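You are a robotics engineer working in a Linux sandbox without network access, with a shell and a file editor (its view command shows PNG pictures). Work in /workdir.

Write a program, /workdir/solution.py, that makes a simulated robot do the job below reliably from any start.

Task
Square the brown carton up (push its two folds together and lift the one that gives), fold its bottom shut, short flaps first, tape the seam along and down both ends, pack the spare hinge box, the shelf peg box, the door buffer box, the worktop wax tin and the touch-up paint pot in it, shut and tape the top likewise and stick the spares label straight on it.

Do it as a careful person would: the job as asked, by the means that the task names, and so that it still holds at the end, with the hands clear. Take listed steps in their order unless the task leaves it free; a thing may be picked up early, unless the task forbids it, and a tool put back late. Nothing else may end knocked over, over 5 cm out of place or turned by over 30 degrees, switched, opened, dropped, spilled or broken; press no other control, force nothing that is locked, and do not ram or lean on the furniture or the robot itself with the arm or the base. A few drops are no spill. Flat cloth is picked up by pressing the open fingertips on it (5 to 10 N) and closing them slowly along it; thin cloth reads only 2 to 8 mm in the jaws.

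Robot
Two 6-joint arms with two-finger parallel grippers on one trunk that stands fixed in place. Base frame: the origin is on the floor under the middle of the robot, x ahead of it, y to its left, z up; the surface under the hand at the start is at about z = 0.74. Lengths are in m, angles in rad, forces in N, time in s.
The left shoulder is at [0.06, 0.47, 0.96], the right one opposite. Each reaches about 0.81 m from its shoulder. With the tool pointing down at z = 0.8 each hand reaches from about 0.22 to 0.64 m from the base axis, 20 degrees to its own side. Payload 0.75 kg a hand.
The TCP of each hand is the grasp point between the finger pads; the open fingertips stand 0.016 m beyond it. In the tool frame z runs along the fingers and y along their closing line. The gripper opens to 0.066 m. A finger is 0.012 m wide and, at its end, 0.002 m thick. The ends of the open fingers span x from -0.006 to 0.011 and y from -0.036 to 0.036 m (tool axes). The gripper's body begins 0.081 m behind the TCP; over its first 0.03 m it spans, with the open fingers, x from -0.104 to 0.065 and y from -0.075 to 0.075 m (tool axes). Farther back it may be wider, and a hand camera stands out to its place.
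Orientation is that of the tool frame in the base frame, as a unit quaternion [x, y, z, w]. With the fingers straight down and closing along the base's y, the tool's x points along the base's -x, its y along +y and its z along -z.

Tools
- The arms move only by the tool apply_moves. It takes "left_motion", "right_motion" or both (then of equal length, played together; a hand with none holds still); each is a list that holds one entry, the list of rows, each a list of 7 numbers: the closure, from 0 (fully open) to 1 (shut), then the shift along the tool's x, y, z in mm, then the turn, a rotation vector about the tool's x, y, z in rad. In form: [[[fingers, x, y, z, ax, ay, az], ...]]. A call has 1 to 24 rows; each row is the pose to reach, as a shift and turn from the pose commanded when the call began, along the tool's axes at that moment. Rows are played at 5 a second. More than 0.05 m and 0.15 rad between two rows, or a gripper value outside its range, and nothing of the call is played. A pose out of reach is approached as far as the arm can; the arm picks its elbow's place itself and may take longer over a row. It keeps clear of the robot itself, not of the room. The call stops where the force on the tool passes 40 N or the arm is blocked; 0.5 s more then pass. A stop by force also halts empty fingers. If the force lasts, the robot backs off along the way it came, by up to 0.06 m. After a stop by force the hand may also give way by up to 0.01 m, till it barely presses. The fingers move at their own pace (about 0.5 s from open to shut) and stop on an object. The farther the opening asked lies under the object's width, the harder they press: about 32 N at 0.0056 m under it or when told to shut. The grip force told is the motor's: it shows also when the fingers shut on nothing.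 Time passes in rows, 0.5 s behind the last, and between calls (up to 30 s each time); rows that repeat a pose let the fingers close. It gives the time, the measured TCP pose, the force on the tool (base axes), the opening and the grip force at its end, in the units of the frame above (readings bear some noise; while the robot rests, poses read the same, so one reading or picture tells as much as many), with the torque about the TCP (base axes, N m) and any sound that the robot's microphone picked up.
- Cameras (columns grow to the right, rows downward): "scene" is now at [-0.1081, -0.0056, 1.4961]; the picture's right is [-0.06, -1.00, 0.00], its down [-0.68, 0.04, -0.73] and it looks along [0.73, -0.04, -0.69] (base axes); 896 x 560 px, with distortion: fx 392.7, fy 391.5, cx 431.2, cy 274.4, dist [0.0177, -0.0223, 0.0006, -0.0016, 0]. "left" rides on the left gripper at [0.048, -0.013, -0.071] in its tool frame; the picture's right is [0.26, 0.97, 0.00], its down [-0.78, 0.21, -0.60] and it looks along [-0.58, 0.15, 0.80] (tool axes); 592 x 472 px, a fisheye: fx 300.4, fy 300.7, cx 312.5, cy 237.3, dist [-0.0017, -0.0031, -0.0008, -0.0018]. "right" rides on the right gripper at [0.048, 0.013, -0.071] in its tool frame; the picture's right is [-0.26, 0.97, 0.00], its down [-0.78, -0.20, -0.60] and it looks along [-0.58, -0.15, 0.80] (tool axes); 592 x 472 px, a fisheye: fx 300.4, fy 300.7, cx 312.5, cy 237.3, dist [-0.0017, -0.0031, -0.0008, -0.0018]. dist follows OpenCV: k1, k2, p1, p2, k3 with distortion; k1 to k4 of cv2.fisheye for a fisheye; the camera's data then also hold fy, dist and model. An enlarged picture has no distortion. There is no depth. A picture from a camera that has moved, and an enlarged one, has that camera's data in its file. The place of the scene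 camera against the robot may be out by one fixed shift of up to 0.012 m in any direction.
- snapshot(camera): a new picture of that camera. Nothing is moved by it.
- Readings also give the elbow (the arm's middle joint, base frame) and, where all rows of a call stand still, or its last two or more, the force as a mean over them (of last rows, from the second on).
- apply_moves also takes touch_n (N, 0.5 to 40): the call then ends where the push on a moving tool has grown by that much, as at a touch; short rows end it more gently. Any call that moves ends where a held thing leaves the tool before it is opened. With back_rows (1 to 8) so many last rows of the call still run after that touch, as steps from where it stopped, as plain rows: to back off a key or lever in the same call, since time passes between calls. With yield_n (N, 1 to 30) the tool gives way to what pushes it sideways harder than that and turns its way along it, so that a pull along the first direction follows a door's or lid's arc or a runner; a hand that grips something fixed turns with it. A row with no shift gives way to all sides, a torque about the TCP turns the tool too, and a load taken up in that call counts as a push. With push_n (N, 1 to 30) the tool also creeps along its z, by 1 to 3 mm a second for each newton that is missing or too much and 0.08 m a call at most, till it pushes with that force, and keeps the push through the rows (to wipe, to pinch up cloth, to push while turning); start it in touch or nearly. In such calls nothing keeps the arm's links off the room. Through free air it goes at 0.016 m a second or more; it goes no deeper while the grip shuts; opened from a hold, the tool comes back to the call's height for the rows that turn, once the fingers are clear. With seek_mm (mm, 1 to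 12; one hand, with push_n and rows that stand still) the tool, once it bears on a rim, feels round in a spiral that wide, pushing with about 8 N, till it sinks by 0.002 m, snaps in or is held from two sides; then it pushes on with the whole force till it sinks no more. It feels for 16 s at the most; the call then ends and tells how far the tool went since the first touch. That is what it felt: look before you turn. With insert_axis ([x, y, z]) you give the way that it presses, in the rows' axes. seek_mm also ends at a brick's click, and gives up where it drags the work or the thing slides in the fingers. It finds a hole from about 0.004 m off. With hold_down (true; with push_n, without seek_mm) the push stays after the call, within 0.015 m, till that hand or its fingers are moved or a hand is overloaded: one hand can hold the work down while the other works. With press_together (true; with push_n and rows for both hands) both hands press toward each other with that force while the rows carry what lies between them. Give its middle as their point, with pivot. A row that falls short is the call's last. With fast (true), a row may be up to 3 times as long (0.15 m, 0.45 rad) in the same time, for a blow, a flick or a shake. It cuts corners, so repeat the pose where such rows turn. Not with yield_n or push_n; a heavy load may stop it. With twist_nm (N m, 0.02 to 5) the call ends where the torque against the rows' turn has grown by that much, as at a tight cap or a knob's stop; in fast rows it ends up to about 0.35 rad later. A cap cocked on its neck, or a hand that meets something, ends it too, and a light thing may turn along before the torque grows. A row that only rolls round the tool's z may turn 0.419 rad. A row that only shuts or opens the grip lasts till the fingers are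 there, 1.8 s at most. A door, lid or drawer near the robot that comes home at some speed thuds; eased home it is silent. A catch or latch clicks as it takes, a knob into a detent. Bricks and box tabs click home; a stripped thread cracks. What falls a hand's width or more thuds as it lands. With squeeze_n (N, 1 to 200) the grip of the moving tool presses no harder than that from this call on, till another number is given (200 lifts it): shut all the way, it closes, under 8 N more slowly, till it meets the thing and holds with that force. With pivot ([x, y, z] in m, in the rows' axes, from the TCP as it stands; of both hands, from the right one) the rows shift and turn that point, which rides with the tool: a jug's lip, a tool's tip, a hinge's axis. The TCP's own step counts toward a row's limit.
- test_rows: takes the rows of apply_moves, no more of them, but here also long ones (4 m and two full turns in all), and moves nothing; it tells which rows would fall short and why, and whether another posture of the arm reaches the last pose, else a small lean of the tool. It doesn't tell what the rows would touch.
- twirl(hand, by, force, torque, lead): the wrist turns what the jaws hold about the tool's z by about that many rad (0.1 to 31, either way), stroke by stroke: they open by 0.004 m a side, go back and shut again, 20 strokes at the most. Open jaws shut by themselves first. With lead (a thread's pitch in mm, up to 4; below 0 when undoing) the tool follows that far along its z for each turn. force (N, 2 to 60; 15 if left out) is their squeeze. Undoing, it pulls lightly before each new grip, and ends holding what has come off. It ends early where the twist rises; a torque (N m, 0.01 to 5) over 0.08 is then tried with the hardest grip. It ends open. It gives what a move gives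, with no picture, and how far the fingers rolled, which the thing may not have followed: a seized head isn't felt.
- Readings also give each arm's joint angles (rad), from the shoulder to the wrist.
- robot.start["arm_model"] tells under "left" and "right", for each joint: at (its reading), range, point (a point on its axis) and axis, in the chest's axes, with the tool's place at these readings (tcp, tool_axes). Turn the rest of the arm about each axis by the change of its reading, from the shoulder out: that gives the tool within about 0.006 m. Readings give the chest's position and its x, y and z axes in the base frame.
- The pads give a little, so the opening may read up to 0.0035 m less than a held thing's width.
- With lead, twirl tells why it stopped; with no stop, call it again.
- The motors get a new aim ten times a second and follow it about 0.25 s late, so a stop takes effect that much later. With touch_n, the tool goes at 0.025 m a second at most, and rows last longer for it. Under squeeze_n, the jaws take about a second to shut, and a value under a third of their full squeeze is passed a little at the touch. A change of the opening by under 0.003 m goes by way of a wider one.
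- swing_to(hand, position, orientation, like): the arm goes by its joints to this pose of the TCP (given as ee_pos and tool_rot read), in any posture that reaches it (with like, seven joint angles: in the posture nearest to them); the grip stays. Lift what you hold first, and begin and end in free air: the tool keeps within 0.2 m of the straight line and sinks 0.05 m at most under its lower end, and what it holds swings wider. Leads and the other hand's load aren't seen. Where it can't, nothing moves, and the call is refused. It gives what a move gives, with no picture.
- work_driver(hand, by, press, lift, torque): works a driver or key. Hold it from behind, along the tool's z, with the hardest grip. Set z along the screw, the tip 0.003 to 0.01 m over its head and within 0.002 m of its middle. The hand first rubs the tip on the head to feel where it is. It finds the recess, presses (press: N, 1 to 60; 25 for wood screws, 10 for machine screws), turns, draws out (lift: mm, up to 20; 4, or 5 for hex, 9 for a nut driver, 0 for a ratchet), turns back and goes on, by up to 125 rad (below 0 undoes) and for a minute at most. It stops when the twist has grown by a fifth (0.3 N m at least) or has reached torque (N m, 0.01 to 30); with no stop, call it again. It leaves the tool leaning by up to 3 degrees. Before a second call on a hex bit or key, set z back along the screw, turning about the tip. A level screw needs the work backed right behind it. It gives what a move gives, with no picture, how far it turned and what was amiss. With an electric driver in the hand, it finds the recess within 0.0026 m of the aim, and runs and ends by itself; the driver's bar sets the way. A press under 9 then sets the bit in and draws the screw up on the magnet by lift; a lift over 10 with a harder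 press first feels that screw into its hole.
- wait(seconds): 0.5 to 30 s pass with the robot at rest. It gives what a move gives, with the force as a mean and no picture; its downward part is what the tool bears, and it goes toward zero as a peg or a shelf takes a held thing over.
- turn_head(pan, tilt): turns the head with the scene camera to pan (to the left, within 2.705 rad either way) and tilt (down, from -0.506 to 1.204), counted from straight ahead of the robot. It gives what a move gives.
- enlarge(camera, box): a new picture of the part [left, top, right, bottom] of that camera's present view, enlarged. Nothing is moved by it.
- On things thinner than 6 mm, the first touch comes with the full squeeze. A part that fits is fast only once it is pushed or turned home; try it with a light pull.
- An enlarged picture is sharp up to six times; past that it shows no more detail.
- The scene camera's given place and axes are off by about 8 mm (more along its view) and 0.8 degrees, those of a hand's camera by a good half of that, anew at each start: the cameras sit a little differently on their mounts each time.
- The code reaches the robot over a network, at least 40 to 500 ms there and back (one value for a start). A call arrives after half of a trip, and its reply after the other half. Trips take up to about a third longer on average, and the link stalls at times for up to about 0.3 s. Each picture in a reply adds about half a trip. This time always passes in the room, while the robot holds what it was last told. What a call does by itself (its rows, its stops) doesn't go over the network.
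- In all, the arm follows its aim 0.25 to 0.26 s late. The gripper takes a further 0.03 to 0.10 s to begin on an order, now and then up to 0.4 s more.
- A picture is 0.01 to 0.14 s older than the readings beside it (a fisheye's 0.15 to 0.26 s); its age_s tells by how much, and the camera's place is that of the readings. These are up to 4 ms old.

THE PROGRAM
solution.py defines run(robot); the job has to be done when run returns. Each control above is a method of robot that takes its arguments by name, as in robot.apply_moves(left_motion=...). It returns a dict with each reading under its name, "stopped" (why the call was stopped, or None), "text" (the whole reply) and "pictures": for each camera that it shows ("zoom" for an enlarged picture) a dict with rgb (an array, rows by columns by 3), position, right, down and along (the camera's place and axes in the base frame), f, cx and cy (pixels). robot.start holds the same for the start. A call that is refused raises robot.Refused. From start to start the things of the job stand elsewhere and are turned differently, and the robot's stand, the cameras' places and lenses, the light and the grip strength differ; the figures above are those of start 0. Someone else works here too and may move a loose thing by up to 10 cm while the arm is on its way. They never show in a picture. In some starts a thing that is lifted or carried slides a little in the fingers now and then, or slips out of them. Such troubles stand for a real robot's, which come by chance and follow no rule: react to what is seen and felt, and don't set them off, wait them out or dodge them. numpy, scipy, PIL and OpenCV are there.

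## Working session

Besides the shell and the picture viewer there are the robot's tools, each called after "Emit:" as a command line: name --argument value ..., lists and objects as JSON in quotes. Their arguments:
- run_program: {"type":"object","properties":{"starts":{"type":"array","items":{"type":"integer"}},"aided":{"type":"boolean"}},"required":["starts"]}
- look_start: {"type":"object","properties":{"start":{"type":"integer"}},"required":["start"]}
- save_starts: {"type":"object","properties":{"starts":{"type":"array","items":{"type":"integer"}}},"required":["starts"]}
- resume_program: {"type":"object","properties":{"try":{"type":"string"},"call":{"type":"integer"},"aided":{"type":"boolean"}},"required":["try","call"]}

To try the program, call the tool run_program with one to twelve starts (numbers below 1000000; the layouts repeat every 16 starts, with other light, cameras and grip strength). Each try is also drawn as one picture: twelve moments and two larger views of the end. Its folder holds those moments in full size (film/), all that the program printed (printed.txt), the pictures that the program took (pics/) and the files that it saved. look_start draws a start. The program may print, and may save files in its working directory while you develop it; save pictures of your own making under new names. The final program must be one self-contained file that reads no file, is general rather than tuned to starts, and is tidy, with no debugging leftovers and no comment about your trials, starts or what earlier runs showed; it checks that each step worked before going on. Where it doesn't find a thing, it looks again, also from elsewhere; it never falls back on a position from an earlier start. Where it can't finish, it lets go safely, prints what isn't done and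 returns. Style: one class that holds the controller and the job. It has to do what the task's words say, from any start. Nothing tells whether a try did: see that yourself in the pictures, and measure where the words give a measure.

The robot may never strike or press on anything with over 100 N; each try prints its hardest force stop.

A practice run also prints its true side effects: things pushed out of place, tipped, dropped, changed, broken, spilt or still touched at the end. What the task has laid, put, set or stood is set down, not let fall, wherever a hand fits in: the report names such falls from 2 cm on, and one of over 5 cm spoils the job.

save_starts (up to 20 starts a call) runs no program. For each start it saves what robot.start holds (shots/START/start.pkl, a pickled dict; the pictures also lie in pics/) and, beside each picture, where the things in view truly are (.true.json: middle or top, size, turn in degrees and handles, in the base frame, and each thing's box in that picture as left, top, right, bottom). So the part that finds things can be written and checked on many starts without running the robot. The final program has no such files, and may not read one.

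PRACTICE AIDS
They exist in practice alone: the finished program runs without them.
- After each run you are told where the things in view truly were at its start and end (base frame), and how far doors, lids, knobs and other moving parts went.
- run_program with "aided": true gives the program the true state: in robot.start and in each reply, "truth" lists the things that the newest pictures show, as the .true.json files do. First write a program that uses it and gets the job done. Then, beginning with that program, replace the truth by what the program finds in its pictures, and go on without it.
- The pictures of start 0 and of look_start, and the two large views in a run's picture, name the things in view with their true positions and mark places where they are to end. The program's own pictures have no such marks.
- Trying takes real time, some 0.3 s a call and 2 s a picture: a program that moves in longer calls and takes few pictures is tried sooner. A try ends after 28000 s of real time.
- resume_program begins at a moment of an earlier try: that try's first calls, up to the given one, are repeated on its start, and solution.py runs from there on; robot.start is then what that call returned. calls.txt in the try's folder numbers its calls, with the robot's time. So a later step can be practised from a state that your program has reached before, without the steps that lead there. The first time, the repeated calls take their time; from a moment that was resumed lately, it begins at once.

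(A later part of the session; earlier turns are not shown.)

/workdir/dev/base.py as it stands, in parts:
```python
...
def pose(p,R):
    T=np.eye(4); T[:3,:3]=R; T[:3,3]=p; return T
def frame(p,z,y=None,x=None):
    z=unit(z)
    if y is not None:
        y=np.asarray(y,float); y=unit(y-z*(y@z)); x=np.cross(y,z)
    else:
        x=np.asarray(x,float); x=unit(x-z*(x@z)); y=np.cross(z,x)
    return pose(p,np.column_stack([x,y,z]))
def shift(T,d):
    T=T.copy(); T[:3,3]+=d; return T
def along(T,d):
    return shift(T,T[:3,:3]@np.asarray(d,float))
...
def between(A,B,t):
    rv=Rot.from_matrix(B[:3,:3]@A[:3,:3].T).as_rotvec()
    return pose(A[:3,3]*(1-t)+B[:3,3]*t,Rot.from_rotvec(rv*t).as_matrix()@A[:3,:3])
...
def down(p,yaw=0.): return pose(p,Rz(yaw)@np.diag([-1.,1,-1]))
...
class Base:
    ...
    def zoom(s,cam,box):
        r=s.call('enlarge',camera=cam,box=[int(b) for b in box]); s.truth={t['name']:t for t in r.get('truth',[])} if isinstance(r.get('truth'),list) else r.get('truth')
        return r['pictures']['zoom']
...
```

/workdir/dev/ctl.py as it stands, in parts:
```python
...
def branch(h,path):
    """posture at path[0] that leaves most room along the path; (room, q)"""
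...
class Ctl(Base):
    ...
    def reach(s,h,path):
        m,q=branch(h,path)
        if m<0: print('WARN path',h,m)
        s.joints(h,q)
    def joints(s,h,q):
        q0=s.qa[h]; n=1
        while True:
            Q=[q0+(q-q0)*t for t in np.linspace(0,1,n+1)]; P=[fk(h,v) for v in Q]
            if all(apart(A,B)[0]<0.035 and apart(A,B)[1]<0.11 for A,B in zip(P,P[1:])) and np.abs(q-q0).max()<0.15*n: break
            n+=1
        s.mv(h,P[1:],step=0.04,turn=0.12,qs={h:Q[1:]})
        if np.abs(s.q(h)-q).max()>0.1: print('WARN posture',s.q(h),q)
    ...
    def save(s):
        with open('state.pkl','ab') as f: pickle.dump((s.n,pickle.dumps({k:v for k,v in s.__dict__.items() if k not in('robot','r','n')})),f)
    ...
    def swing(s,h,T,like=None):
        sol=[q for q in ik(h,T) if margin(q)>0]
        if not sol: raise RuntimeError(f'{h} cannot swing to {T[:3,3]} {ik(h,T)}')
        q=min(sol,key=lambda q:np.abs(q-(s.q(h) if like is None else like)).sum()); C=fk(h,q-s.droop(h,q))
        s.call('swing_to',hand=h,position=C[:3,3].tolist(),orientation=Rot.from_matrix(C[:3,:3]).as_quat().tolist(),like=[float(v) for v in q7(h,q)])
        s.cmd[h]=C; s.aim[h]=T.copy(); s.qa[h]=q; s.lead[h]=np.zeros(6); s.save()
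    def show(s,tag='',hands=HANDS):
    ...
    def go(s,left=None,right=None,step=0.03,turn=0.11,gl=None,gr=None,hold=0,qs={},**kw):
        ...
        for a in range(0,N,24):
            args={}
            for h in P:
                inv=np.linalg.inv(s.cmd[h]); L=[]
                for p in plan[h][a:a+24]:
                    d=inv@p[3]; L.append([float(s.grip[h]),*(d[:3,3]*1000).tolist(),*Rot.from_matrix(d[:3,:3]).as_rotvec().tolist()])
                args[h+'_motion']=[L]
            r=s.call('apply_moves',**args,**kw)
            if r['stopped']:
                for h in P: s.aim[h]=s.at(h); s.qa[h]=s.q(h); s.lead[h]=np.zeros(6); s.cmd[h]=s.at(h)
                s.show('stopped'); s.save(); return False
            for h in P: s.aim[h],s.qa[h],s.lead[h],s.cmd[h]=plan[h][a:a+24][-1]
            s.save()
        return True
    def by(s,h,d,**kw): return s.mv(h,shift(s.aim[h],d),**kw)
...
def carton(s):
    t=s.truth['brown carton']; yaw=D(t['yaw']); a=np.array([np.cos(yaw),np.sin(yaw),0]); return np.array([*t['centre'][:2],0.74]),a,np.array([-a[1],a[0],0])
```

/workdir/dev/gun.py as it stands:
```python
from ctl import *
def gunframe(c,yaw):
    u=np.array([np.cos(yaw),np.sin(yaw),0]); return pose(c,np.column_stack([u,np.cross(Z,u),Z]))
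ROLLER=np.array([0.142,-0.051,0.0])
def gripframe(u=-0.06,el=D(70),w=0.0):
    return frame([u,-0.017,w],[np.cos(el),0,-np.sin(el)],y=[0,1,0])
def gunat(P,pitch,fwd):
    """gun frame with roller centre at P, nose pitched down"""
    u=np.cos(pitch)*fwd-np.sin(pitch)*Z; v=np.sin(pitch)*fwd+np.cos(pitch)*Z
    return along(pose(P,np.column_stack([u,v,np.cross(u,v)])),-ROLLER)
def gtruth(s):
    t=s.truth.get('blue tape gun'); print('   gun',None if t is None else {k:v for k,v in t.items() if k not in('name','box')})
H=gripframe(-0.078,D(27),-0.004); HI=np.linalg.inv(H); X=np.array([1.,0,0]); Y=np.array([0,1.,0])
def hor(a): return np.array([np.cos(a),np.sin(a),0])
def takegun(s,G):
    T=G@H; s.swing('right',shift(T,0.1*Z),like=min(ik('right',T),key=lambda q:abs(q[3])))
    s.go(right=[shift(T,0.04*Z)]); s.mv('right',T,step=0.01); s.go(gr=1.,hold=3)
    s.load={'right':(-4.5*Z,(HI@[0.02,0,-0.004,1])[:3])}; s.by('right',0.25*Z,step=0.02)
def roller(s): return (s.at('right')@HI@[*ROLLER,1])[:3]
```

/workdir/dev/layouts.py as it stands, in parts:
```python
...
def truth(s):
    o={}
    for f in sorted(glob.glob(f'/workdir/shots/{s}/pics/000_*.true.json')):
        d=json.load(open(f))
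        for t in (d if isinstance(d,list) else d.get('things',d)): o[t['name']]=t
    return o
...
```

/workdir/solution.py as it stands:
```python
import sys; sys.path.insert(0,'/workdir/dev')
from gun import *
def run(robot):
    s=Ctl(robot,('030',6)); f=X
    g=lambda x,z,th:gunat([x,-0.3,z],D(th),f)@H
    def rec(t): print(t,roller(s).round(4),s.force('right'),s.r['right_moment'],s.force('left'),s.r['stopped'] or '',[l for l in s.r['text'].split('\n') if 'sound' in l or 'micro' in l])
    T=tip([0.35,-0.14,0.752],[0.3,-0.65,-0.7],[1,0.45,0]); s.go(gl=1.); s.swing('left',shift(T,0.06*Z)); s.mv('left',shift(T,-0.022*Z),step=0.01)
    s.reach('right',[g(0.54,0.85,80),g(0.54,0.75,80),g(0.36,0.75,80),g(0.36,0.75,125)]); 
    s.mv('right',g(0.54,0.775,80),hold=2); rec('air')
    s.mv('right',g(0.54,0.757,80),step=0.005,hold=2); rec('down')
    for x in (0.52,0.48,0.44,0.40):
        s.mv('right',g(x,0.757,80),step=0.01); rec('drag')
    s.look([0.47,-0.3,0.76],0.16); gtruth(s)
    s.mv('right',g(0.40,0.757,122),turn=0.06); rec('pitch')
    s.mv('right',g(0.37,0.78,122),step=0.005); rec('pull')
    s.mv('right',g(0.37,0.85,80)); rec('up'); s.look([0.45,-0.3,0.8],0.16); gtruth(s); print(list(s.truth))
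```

```bash
cd /workdir; cat runs/026_start13/calls.txt | tail -4; cat runs/026_start13/printed.txt | cut -c1-200; python3 - <<'E'
import sys; sys.path.insert(0,'/workdir/dev')
from layouts import truth
for n,t in truth(13).items():
    if 'size' in t: print(n,t.get('centre'),t['yaw'])
E
ls runs/026_start13/film; python3 - <<'E'
from PIL import Image
import glob
f=sorted(glob.glob('/workdir/runs/026_start13/pics/*scene.png'))[-1]; z=sorted(glob.glob('/workdir/runs/026_start13/pics/*zoom.png'))[-1]
a=Image.open(f); b=Image.open(z); b=b.resize((896,int(b.height*896/b.width))); W=Image.new('RGB',(1792,560)); W.paste(a,(0,0)); W.paste(b,(896,0)); W.save('/workdir/tmp/m.png'); print(f,z)
E
```

```text
78 199.5 s apply_moves
79 199.7 s enlarge
80 230.4 s wait
81 230.5 s enlarge
   T wall 67.1 | bot L0.6 R0.7 F-0.0 B1.5 | top R-0.0 | ([0.537, -0.137, 0.742], -118.0, 0)
   T wall 67.1 | bot L0.6 R0.7 F-0.0 B1.5 | top R-0.0 | ([0.537, -0.137, 0.742], -118.0, 0)
   T wall 66.3 | bot L0.6 R0.7 F-0.0 B1.5 | top R-0.0 | ([0.537, -0.137, 0.742], -118.0, 0)
   T wall 66.3 | bot L0.6 R0.7 F-0.0 B1.5 | top R-0.0 | ([0.537, -0.137, 0.742], -118.0, 0)
brown carton [0.487, -0.142, 0.742] -112.0
spare hinge box [0.392, 0.192, 0.757] 100.0
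brown carton inside None -112.0
shelf peg box [0.338, 0.027, 0.753] -52.0
door buffer box [0.494, 0.179, 0.755] -62.0
worktop wax tin [0.37, 0.286, 0.753] -118.0
touch-up paint pot [0.48, 0.069, 0.765] -167.0
spares label [0.609, 0.121, 0.815] -94.0
label feeder [0.635, 0.119, 0.777] -94.0
00_52s.png
01_58s.png
02_70s.png
03_76s.png
04_82s.png
05_113s.png
06_126s.png
07_135s.png
08_144s.png
09_159s.png
10_230s.png
11_231s.pngTraceback (most recent call last):
  File "<stdin>", line 3, in <module>
IndexError: list index out of range
```

View /workdir/tmp/m.png

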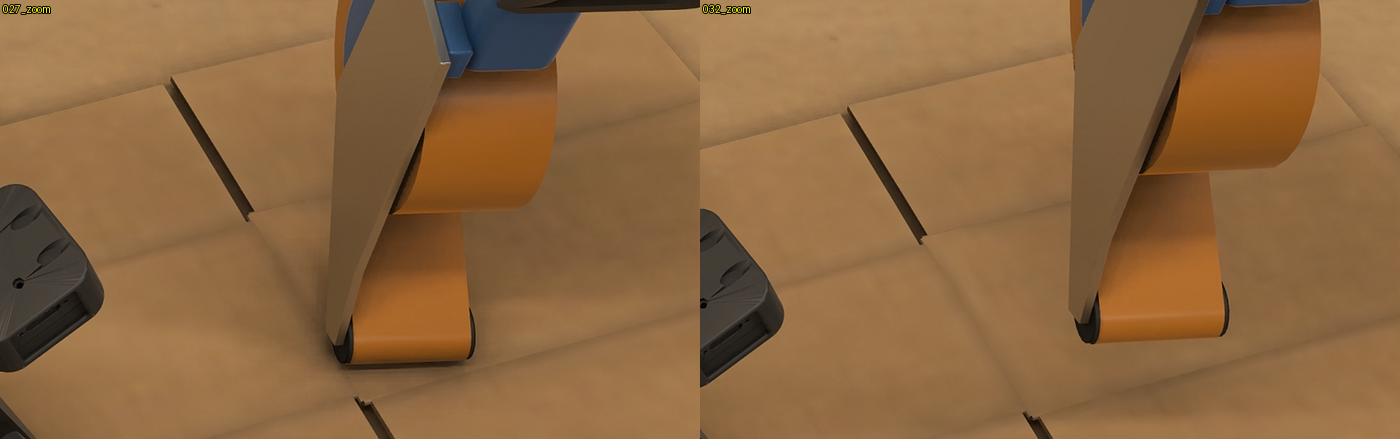

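```bash
cd /workdir; cat runs/020_start13/solution.py; cat runs/020_start13/printed.txt | cut -c1-220; cat runs/022_start13/solution.py; cp runs/026_start13/film/11_231s.png tmp/m.png
```

```text
import sys; sys.path.insert(0,'/workdir/dev')
from ctl import *
def run(robot):
    s=Ctl(robot); C,a,b=carton(s)
    tl=D(30); tr=D(58)
    L=tip(C-0.008*a-0.15*b,-Z*np.cos(tl)+b*np.sin(tl),-a); R=tip(C+0.305*a-0.10*b,-Z*np.cos(tr)-a*np.sin(tr),Z,0.034)
    s.swing('right',shift(R,[0,0,0.15])); s.swing('left',shift(L,[0,0,0.15]))
    s.go(shift(L,[0,0,0.03]),shift(R,[0,0,0.03]),gl=1)
    s.go(shift(L,[0,0,0.004]),shift(R,[0,0,0.0005]),step=0.01)
    s.land('left',lift=0.0005)
    s.by('right',-0.032*a,step=0.004)
    s.by('left',0.026*b,step=0.004); s.show('in',['left'])
    s.by('left',-0.018*Z,step=0.004); s.show('down',['left'])
    R=s.aim['right']; th0=D(2)
    def arc(t): return shift(R,0.16*((np.cos(t)-np.cos(th0))*a+(np.sin(t)-np.sin(th0))*Z)-0.006*b*min(1,t/0.3))
    s.mv('right',[arc(D(x)) for x in np.linspace(2,14,4)[1:]],step=0.02); s.look(C+0.08*a+0.05*Z)
    if s.truth['brown carton left wall']['now']<7: return
    # hop deeper
    s.mv('left',[shift(s.aim['left'],0.024*Z),shift(s.aim['left'],0.024*Z+0.025*b),shift(s.aim['left'],0.025*b)],step=0.03); s.show('hop'); s.look(C+0.08*a+0.05*Z)
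    if s.truth['brown carton left wall']['now']<7: return
    last=14
    for th in (45,70,90,110,125,100,80):
        s.mv('right',[arc(D(x)) for x in np.linspace(last,th,4)[1:]],step=0.02); last=th; s.show('arc %d'%th)
        s.look(C+0.08*a+0.05*Z)
    s.by('right',0.08*a+0.03*Z,step=0.01); s.show('off')
    s.look(C+0.08*a+0.05*Z)
[5] land | l [ 0.345 -0.078  0.754] e[ 1.3 -3.   8.1] 0.7d F[-3.  4.  5.] g0.0
[8] in | l [ 0.366 -0.086  0.757] e[-1.2 -1.2  2.9] 0.2d F[-2.  4.  1.] g0.0
[9] down | l [ 0.372 -0.091  0.754] e[ 3.9 -5.5 17.5] 1.6d F[-3.  5.  8.] g0.0
   T wall 13.1 | bot L0.0 R0.9 F-0.7 B-0.2 | top F0.2 B0.0 | ([0.505, -0.143, 0.742], -116.0, 0)
[13] hop | l [ 0.394 -0.1    0.755] e[ 3.3 -5.7 18.4] 1.8d F[-4.  8. 11.] g0.0 | r [ 0.289 -0.347  0.811] e[-1.7  0.2  0.4] 0.1d F[ 0. -2. -3.] g66.1
   T wall 12.1 | bot L0.3 R1.5 F-1.6 B-0.8 | top F0.7 B0.0 | ([0.525, -0.156, 0.742], -120.0, 1)
[15] arc 45 | l [ 0.395 -0.101  0.755] e[ 3.9 -6.5 18.3] 2.0d F[-5.  6. 10.] g0.0 | r [ 0.304 -0.311  0.884] e[-1.4 -2.9 -1.3] 0.6d F[ 0. -1. -4.] g66.1
   T wall 39.0 | bot L0.3 R3.9 F-1.5 B-1.5 | top R0.2 | ([0.525, -0.157, 0.742], -120.0, 1)
[17] arc 70 | l [ 0.405 -0.096  0.756] e[14.  -2.  19.4] 2.6d F[-3.  8. 11.] g0.0 | r [ 0.328 -0.262  0.916] e[ 0.1 -8.7 -6.7] 1.8d F[-2. -9. -6.] g66.1
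   T wall 55.5 | bot L0.3 R5.8 F0.3 B-1.4 | top F0.7 | ([0.536, -0.155, 0.743], -122.0, 1)
[19] arc 90 | l [ 0.412 -0.092  0.754] e[21.7  3.  17.4] 3.0d F[2. 3. 8.] g0.0 | r [ 0.345 -0.205  0.93 ] e[-2.7 -1.6 -2.7] 0.5d F[-3. -2. -1.] g66.1
   T wall 32.2 | bot L0.2 R2.8 F1.1 B-1.1 | top R0.2 | ([0.587, -0.109, 0.763], -131.0, 10)
[21] arc 110 | l [ 0.411 -0.094  0.755] e[20.2  1.  18.1] 3.3d F[ 2.  2. 10.] g0.0 | r [ 0.362 -0.164  0.905] e[ -6.7 -11.3 -17.2] 3.1d F[ -9. -12.  -3.] g66.1
   T wall 22.9 | bot L2.5 R3.6 F-1.2 B-2.3 | top R0.2 B0.0 | ([0.593, -0.103, 0.772], -132.0, 14)
[23] arc 125 | l [ 0.406 -0.096  0.754] e[15.1 -1.9 17.5] 2.9d F[1. 4. 7.] g0.0 | r [ 0.382 -0.128  0.896] e[-0.8 -9.7 -7.2] 1.9d F[-15. -18.   8.] g66.2
   T wall 16.1 | bot L2.8 R-0.0 F-1.9 B1.0 | top R0.2 B0.0 | ([0.605, -0.079, 0.777], -132.0, 17)
[25] arc 100 | l [ 0.406 -0.097  0.754] e[14.7 -2.2 17.6] 2.7d F[1. 1. 6.] g0.0 | r [ 0.357 -0.177  0.928] e[-1.6  0.4 -1.8] 0.3d F[ 2.  1. -2.] g66.1
   T wall 15.8 | bot L1.2 R0.2 F-0.6 B0.7 | top R0.2 | ([0.598, -0.089, 0.78], -129.0, 18)
[27] arc 80 | l [ 0.406 -0.097  0.754] e[14.7 -2.2 17.6] 2.7d F[1. 0. 6.] g0.0 | r [ 0.338 -0.228  0.929] e[-0.1  0.3 -0.5] 0.1d F[ 1.  2. -0.] g66.1
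   T wall 4.9 | bot L0.4 R0.4 F0.0 B-1.1 | top F0.5 B0.0 | ([0.594, -0.106, 0.742], -126.0, 0)
[29] off | l [ 0.406 -0.097  0.754] e[14.7 -2.2 17.6] 2.7d F[1. 1. 7.] g0.0 | r [ 0.307 -0.304  0.959] e[-0.7 -0.5 -1. ] 0.2d F[2. 1. 0.] g66.1
   T wall 4.9 | bot L0.4 R0.4 F0.0 B-1.1 | top B0.0 | ([0.594, -0.106, 0.742], -126.0, 0)
import sys; sys.path.insert(0,'/workdir/dev')
from ctl import *
def run(robot):
    s=Ctl(robot); C,a,b=carton(s)
    tl=D(30); tr=D(58)
    L=tip(C-0.008*a-0.15*b,-Z*np.cos(tl)+b*np.sin(tl),-a); R=tip(C+0.305*a-0.09*b,-Z*np.cos(tr)-a*np.sin(tr),Z,0.034)
    s.swing('right',shift(R,[0,0,0.15])); s.swing('left',shift(L,[0,0,0.15]))
    s.go(shift(L,[0,0,0.03]),shift(R,[0,0,0.03]),gl=1)
    s.go(shift(L,[0,0,0.004]),shift(R,[0,0,0.0005]),step=0.01)
    s.land('left',lift=0.0005)
    s.by('right',-0.032*a,step=0.004)
    s.by('left',0.026*b,step=0.004)
    s.by('left',-0.018*Z,step=0.004)
    R=s.aim['right']; th0=D(2); s.last=2; s.off=0*a
    def arc(t): return shift(R,0.155*((np.cos(t)-np.cos(th0))*a+(np.sin(t)-np.sin(th0))*Z)+s.off)
    def to(th):
        s.mv('right',[arc(D(x)) for x in np.linspace(s.last,th,5)[1:]],step=0.02,hold=2); s.last=th; s.show('arc %d'%th,['right']); s.look(C+0.08*a+0.05*Z)
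    def hop(depth,tl,x):
        s.by('left',0.026*Z,step=0.01); s.look(C+0.08*a+0.05*Z); C2,a2,b2=carton(s)
        L=tip(C2+x*a2-(0.134-depth)*b2+0.012*Z,-Z*np.cos(tl)+b2*np.sin(tl),-a2)
        s.mv('left',L,step=0.01); s.by('left',-0.035*Z,step=0.005); s.show('hop',['left']); s.look(C+0.08*a+0.05*Z)
    to(48); to(15)
    if s.truth['brown carton left wall']['now']<7: return
    hop(0.018,D(42),0.0)
    for th in (60,95,70,50,30,95,125,95,70): to(th)
    s.by('right',0.08*a+0.03*Z,step=0.01); s.show('off')
    s.look(C+0.08*a+0.05*Z)
```

View /workdir/tmp/m.png

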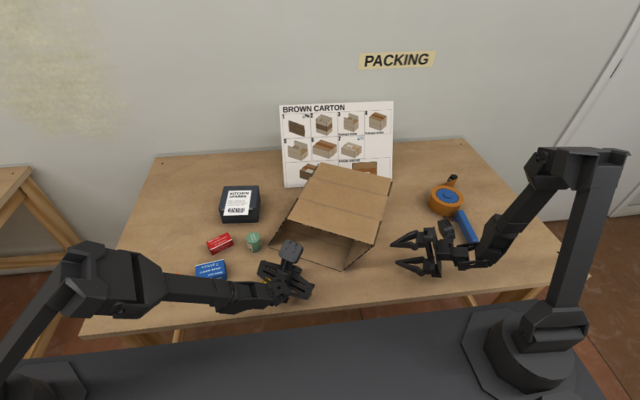

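```bash
cd /workdir; cat > dev/box.py <<'E'
from gun import *
def kframe(p,a,h): return pose(p,np.column_stack([a,h,np.cross(a,h)]))
def angle(s):
    g=lambda n:s.truth.get("brown carton "+n,{}).get("now")
    return D(g("left wall") or g("right wall") or 180-g("back wall"))
def ktruth(s):
    """front wall frame of the inverted carton from the truth"""
    c=s.truth['brown carton']; a=hor(D(c['yaw'])); return np.array(c['centre']),a
E
cat > solution.py <<'E'
import sys; sys.path.insert(0,'/workdir/dev')
from box import *
def run(robot):
    s=Ctl(robot,('026',81)); s.look([0.5,-0.2,0.8]); C,a,b=carton(s); ph=angle(s)
    e=np.array([np.cos(ph),0,np.sin(ph)]); mid=0.085*e
    K0=along(kframe(C+0.002*Z,a,b),mid)
    a1=hor(D(-145)); K2=kframe([0.45,-0.17,0.74+0.134],a1,-Z)
    path=[shift(K0,0.03*Z)]+[between(K0,K2,t) for t in np.linspace(0,1,7)[1:]]
    for T,z in zip(path[1:],(0.90,0.92,0.925,0.925,0.92,0.895)): T[2,3]=z
    path.append(K2); best=None
    for p in (15,25,35):
      for sg in (1,-1):
        g=frame([0.12,-0.108,0],np.cos(D(p))*Y-np.sin(D(p))*e,y=sg*np.cross(Y,e))
        P=[along(K0@g,[0,0,-0.05]),K0@g]+[K@g for K in path]; P.append(along(P[-1],[0,0,-0.05])); m=branch('right',P)[0]; print(p,sg,round(m,2))
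        if best is None or m>best[0]: best=(m,P)
    P=best[1]
    s.by('left',0.15*Z); s.swing('left',down([0.35,0.3,1.05])); s.by('right',0.1*Z)
    s.reach('right',[shift(P[0],0.08*Z)]+P); s.mv('right',P[:2],step=0.015); s.go(gr=1.,hold=2); s.show('grip',['right'])
    s.mv('right',P[2:-2]); s.look([0.45,-0.17,0.88]); s.mv('right',P[-2],step=0.005); s.go(gr=0.); s.mv('right',P[-1]); s.by('right',-0.12*Y+0.03*Z)
    s.look([0.45,-0.17,0.88]); print(s.truth['brown carton'],s.truth.get('brown carton inside'))
E
python3 dev/dry.py 13 r
```

```text
dry ok 96
```

Emit:
resume_program --try "026_start13" --call 81 --aided true

```text
start 13: the program ran to its end; ended at 255 s after 15 calls; force stops 0; side effects: none; picture: runs/034_start13/film.png
truly, at the start (base frame, m): brown carton middle [0.487, -0.142, 0.742], turned -112.0 degrees; spare hinge box middle [0.392, 0.192, 0.757], turned 100.0 degrees; brown carton inside top [0.445, -0.126, 0.828], turned -112.0 degrees; shelf peg box middle [0.338, 0.027, 0.753], turned -52.0 degrees; door buffer box middle [0.494, 0.179, 0.755], turned -62.0 degrees; worktop wax tin middle [0.37, 0.286, 0.753], turned -118.0 degrees; touch-up paint pot middle [0.48, 0.069, 0.765], turned -167.0 degrees; spares label middle [0.609, 0.121, 0.815], turned -94.0 degrees; brown carton left bottom flap middle [0.416, -0.076, 0.749], turned to 0.0 degrees (shut 90.0, open 0.0); brown carton front bottom flap middle [0.399, -0.107, 0.742], turned to 0.0 degrees (shut 90.0, open 0.0); brown carton back bottom flap middle [0.337, -0.265, 0.752], turned to 0.0 degrees (shut 90.0, open 0.0); brown carton left wall middle [0.499, -0.109, 0.749], turned to 2.0 degrees (shut 90.0, open 0.0); label feeder middle [0.635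, 0.119, 0.777], turned -94.0 degrees; brown carton back wall middle [0.424, -0.3, 0.752], turned to 178.0 degrees (shut 90.0, open 0.0); brown carton left top flap middle [0.583, -0.143, 0.749], turned to 0.0 degrees (shut 90.0, open 0.0); brown carton front top flap middle [0.574, -0.177, 0.742], turned to 0.0 degrees (shut 90.0, open 0.0)
truly, at the end (base frame, m): brown carton middle [0.537, -0.137, 0.742], turned -118.0 degrees; spare hinge box middle [0.392, 0.192, 0.757], turned 100.0 degrees; shelf peg box middle [0.338, 0.027, 0.753], turned -52.0 degrees; door buffer box middle [0.494, 0.179, 0.755], turned -62.0 degrees; worktop wax tin middle [0.37, 0.286, 0.753], turned -118.0 degrees; touch-up paint pot middle [0.479, 0.074, 0.765], turned -164.0 degrees; spares label middle [0.609, 0.121, 0.815], turned -94.0 degrees; brown carton left bottom flap middle [0.499, -0.017, 0.822], turned to 0.6 degrees (shut 90.0, open 0.0); label feeder middle [0.635, 0.119, 0.777], turned -94.0 degrees
truly, parts that move: brown carton left bottom flap turns from 90 (shut) to 0 (open) degrees: 0 at the start, 0 to 0.6 on the way, 0.6 at the end; brown carton front bottom flap turns from 90 (shut) to 0 (open) degrees: 0 at the start, 0 to 0 on the way, -0 at the end; brown carton back bottom flap turns from 90 (shut) to 0 (open) degrees: 0 at the start, 0 to 1.5 on the way, 1.5 at the end; brown carton left wall turns from 90 (shut) to 0 (open) degrees: 2 at the start, 2 to 67.1 on the way, 66.3 at the end; brown carton back wall turns from 90 (shut) to 0 (open) degrees: 178 at the start, 112.9 to 178 on the way, 113.7 at the end; brown carton left top flap turns from 90 (shut) to 0 (open) degrees: 0 at the start, 0 to 0 on the way, 0 at the end; brown carton front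 top flap turns from 90 (shut) to 0 (open) degrees: 0 at the start, 0 to 0.2 on the way, 0.2 at the end; brown carton right bottom flap turns from 90 (shut) to 0 (open) degrees: 0.7 at the start, 0.7 to 0.7 on the way, 0.7 at the end
   T wall 66.3 | bot L0.6 R0.7 F-0.0 B1.5 | top R-0.0 B0.0 | ([0.537, -0.137, 0.742], -118.0, 0)
15 1 0.51
15 -1 -5.24
25 1 0.63
25 -1 -5.23
35 1 0.67
35 -1 -0.07
WARN posture [ 0.548  0.049  2.438  0.251  1.058 -0.674] [ 1.2375  0.1452  2.2344 -1.2407  1.1044 -0.383 ]
[89] grip | r [ 0.194 -0.336  0.839] e[-175.2 -113.5   19.1] 106.6d F[-1.  1.  1.] g0.1
   T wall 66.3 | bot L0.6 R0.7 B1.5 | top R-0.0 B0.0 | ([0.537, -0.137, 0.742], -118.0, 0)
   T wall None | bot L0.6 | top  | ([0.537, -0.137, 0.742], -118.0, 0)
{'name': 'brown carton', 'centre': [0.537, -0.137, 0.742], 'size': [0.24, 0.101, 0.004], 'yaw': -118.0, 'tilt': 0, 'foot_top_z': [0.74, 0.744]} None
```

```bash
cd /workdir; python3 dev/mont.py last zoom 3 560
```

```text
/workdir/runs/034_start13 4 (1680, 702)
```

View /workdir/tmp/m.png

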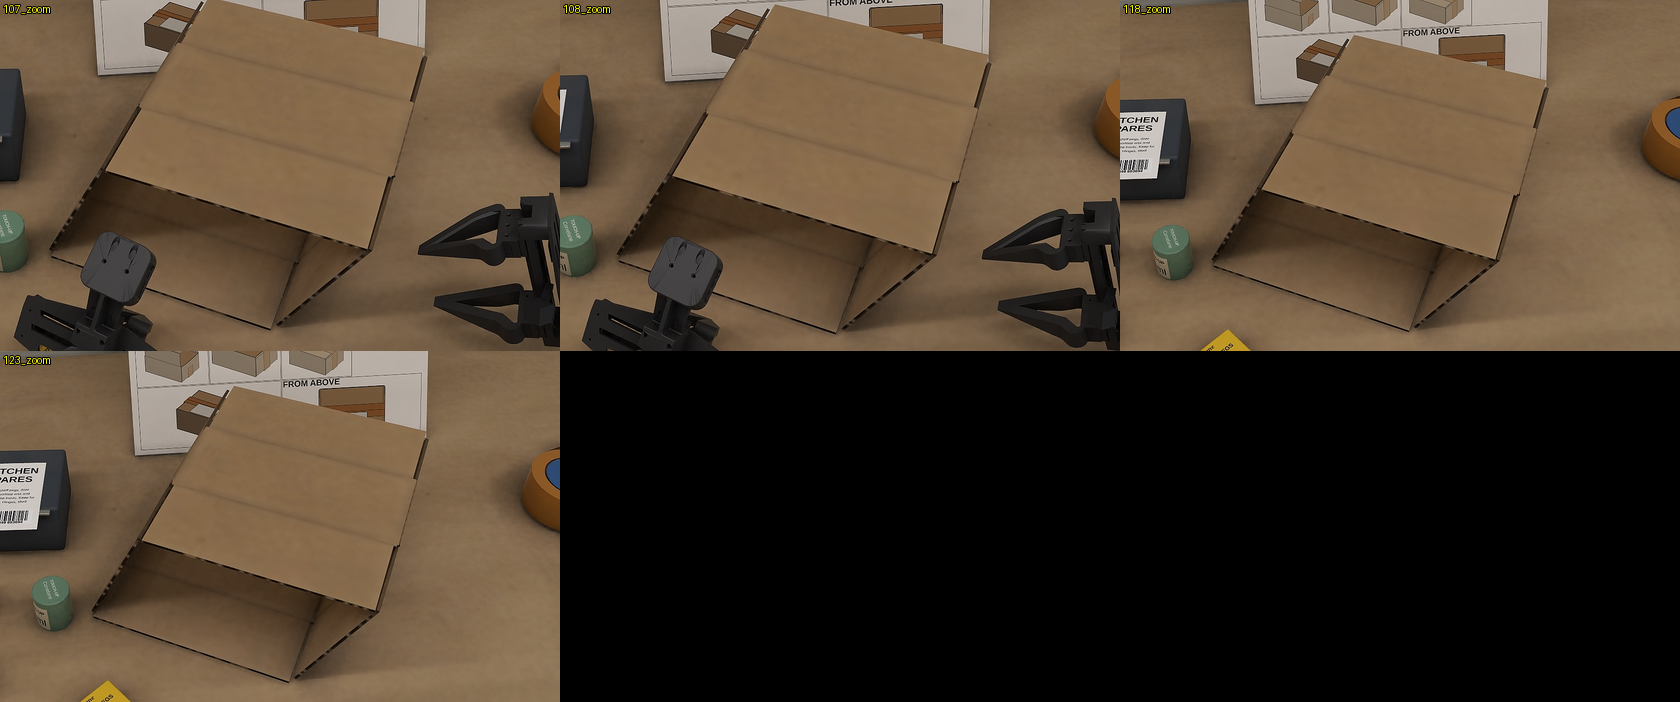

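```bash
cd /workdir; python3 - <<'E'
p='/workdir/dev/ctl.py'; s=open(p).read()
s=s.replace("        s.joints(h,q)\n","""        try: s.swing(h,path[0],q)
        except s.robot.Refused: s.n-=1; print('swing refused'); s.joints(h,q)
""")
s=s.replace("            if r['stopped']:\n                for h in P: s.aim","            if 'out of reach' in r['text']: s.show('SHORT',list(P)); raise RuntimeError('short')\n            if r['stopped']:\n                for h in P: s.aim")
open(p,'w').write(s)
E
python3 dev/dry.py 13 r
```

```text
dry ok 95
```

Emit:
resume_program --try "026_start13" --call 81 --aided true

```text
start 13: the program ran to its end; ended at 255 s after 14 calls; force stops 0; side effects: none; picture: runs/035_start13/film.png
truly, at the start (base frame, m): brown carton middle [0.487, -0.142, 0.742], turned -112.0 degrees; spare hinge box middle [0.392, 0.192, 0.757], turned 100.0 degrees; brown carton inside top [0.445, -0.126, 0.828], turned -112.0 degrees; shelf peg box middle [0.338, 0.027, 0.753], turned -52.0 degrees; door buffer box middle [0.494, 0.179, 0.755], turned -62.0 degrees; worktop wax tin middle [0.37, 0.286, 0.753], turned -118.0 degrees; touch-up paint pot middle [0.48, 0.069, 0.765], turned -167.0 degrees; spares label middle [0.609, 0.121, 0.815], turned -94.0 degrees; brown carton left bottom flap middle [0.416, -0.076, 0.749], turned to 0.0 degrees (shut 90.0, open 0.0); brown carton front bottom flap middle [0.399, -0.107, 0.742], turned to 0.0 degrees (shut 90.0, open 0.0); brown carton back bottom flap middle [0.337, -0.265, 0.752], turned to 0.0 degrees (shut 90.0, open 0.0); brown carton left wall middle [0.499, -0.109, 0.749], turned to 2.0 degrees (shut 90.0, open 0.0); label feeder middle [0.635, 0.119,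 0.777], turned -94.0 degrees; brown carton back wall middle [0.424, -0.3, 0.752], turned to 178.0 degrees (shut 90.0, open 0.0); brown carton left top flap middle [0.583, -0.143, 0.749], turned to 0.0 degrees (shut 90.0, open 0.0); brown carton front top flap middle [0.574, -0.177, 0.742], turned to 0.0 degrees (shut 90.0, open 0.0)
truly, at the end (base frame, m): brown carton middle [0.606, -0.118, 0.742], turned -118.0 degrees; spare hinge box middle [0.392, 0.192, 0.757], turned 100.0 degrees; shelf peg box middle [0.338, 0.027, 0.753], turned -52.0 degrees; door buffer box middle [0.494, 0.179, 0.755], turned -62.0 degrees; worktop wax tin middle [0.37, 0.286, 0.753], turned -118.0 degrees; touch-up paint pot middle [0.479, 0.074, 0.765], turned -164.0 degrees; spares label middle [0.609, 0.121, 0.815], turned -94.0 degrees; brown carton back bottom flap middle [0.469, -0.178, 0.869], turned to 1.3 degrees (shut 90.0, open 0.0); brown carton right bottom flap middle [0.443, -0.235, 0.805], turned to 0.6 degrees (shut 90.0, open 0.0); brown carton back wall middle [0.552, -0.221, 0.87], turned to 133.1 degrees (shut 90.0, open 0.0); brown carton right wall middle [0.523, -0.277, 0.805], turned to 46.9 degrees (shut 90.0, open 0.0); brown carton back top flap middle [0.635, -0.264, 0.87], turned to 0.0 degrees (shut 90.0, open 0.0); brown carton right top flap middle [0.603, -0.319, 0.804], turned to -0.0 degrees (shut 90.0, open 0.0); blue tape gun middle [0.546, -0.595, 0.769], turned -8.0 degrees; label feeder middle [0.635, 0.119, 0.777], turned -94.0 degrees
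truly, parts that move: brown carton left bottom flap turns from 90 (shut) to 0 (open) degrees: 0 at the start, 0 to 0.6 on the way, 0.6 at the end; brown carton front bottom flap turns from 90 (shut) to 0 (open) degrees: 0 at the start, 0 to 0.9 on the way, 0.9 at the end; brown carton back bottom flap turns from 90 (shut) to 0 (open) degrees: 0 at the start, 0 to 1.6 on the way, 1.3 at the end; brown carton left wall turns from 90 (shut) to 0 (open) degrees: 2 at the start, 2 to 66.3 on the way, 46.9 at the end; brown carton back wall turns from 90 (shut) to 0 (open) degrees: 178 at the start, 113.7 to 178 on the way, 133.1 at the end; brown carton left top flap turns from 90 (shut) to 0 (open) degrees: 0 at the start, 0 to 0 on the way, 0 at the end; brown carton front top flap turns from 90 (shut) to 0 (open) degrees: 0 at the start, 0 to 0.3 on the way, 0.3 at the end; brown carton right bottom flap turns from 90 (shut) to 0 (open) degrees: 0.7 at the start, -1 to 0.7 on the way, 0.6 at the end
   T wall 66.3 | bot L0.6 R0.7 F-0.0 B1.5 | top R-0.0 B0.0 | ([0.537, -0.137, 0.742], -118.0, 0)
15 1 0.51
15 -1 -5.24
25 1 0.63
25 -1 -5.23
35 1 0.67
35 -1 -0.07
[88] grip | r [ 0.369 -0.22   0.82 ] e[0.1 1.9 0.4] 0.2d F[-0. -1. -0.] g0.2
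   T wall 46.9 | bot L0.6 R0.6 F0.9 B1.3 | top R-0.0 B0.0 | ([0.606, -0.118, 0.742], -118.0, 0)
   T wall 46.9 | bot R0.6 B1.3 | top R-0.0 B0.0 | ([0.606, -0.118, 0.742], -118.0, 0)
{'name': 'brown carton', 'centre': [0.606, -0.118, 0.742], 'size': [0.24, 0.101, 0.004], 'yaw': -118.0, 'tilt': 0, 'foot_top_z': [0.74, 0.743]} None
```

```bash
cd /workdir; python3 dev/mont.py last -2 2 560
```

```text
/workdir/runs/035_start13 2 (1120, 351)
```

View /workdir/tmp/m.png

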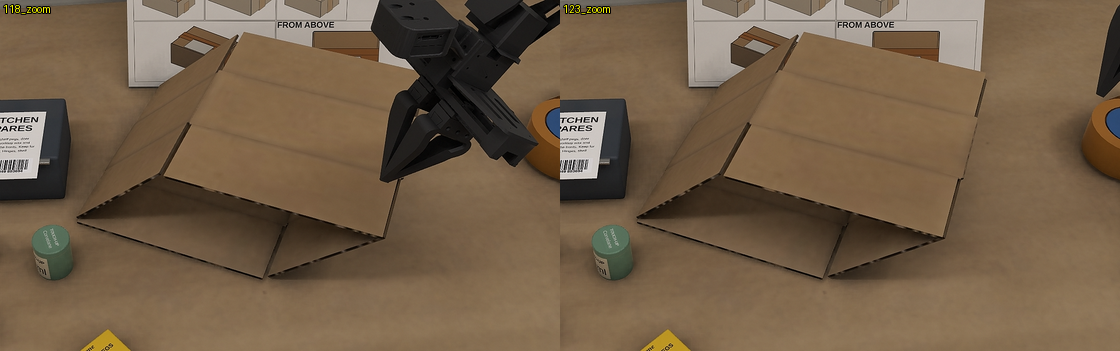

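```bash
cd /workdir; tail -16 runs/035_start13/calls.txt | tr '\n' ';'; python3 dev/mont.py last film 4 440
```

```text
80 230.4 s wait;81 230.4 s enlarge;82 230.7 s enlarge;83 232.5 s apply_moves;84 234.6 s swing_to;85 236.2 s apply_moves;86 240.3 s swing_to;87 242.9 s apply_moves;88 244.6 s apply_moves;89 249.1 s apply_moves;90 249.2 s enlarge;91 251.0 s apply_moves;92 252.2 s apply_moves;93 253.3 s apply_moves;94 254.9 s apply_moves;95 255.1 s enlarge;/workdir/runs/035_start13 12 (1760, 825)
```

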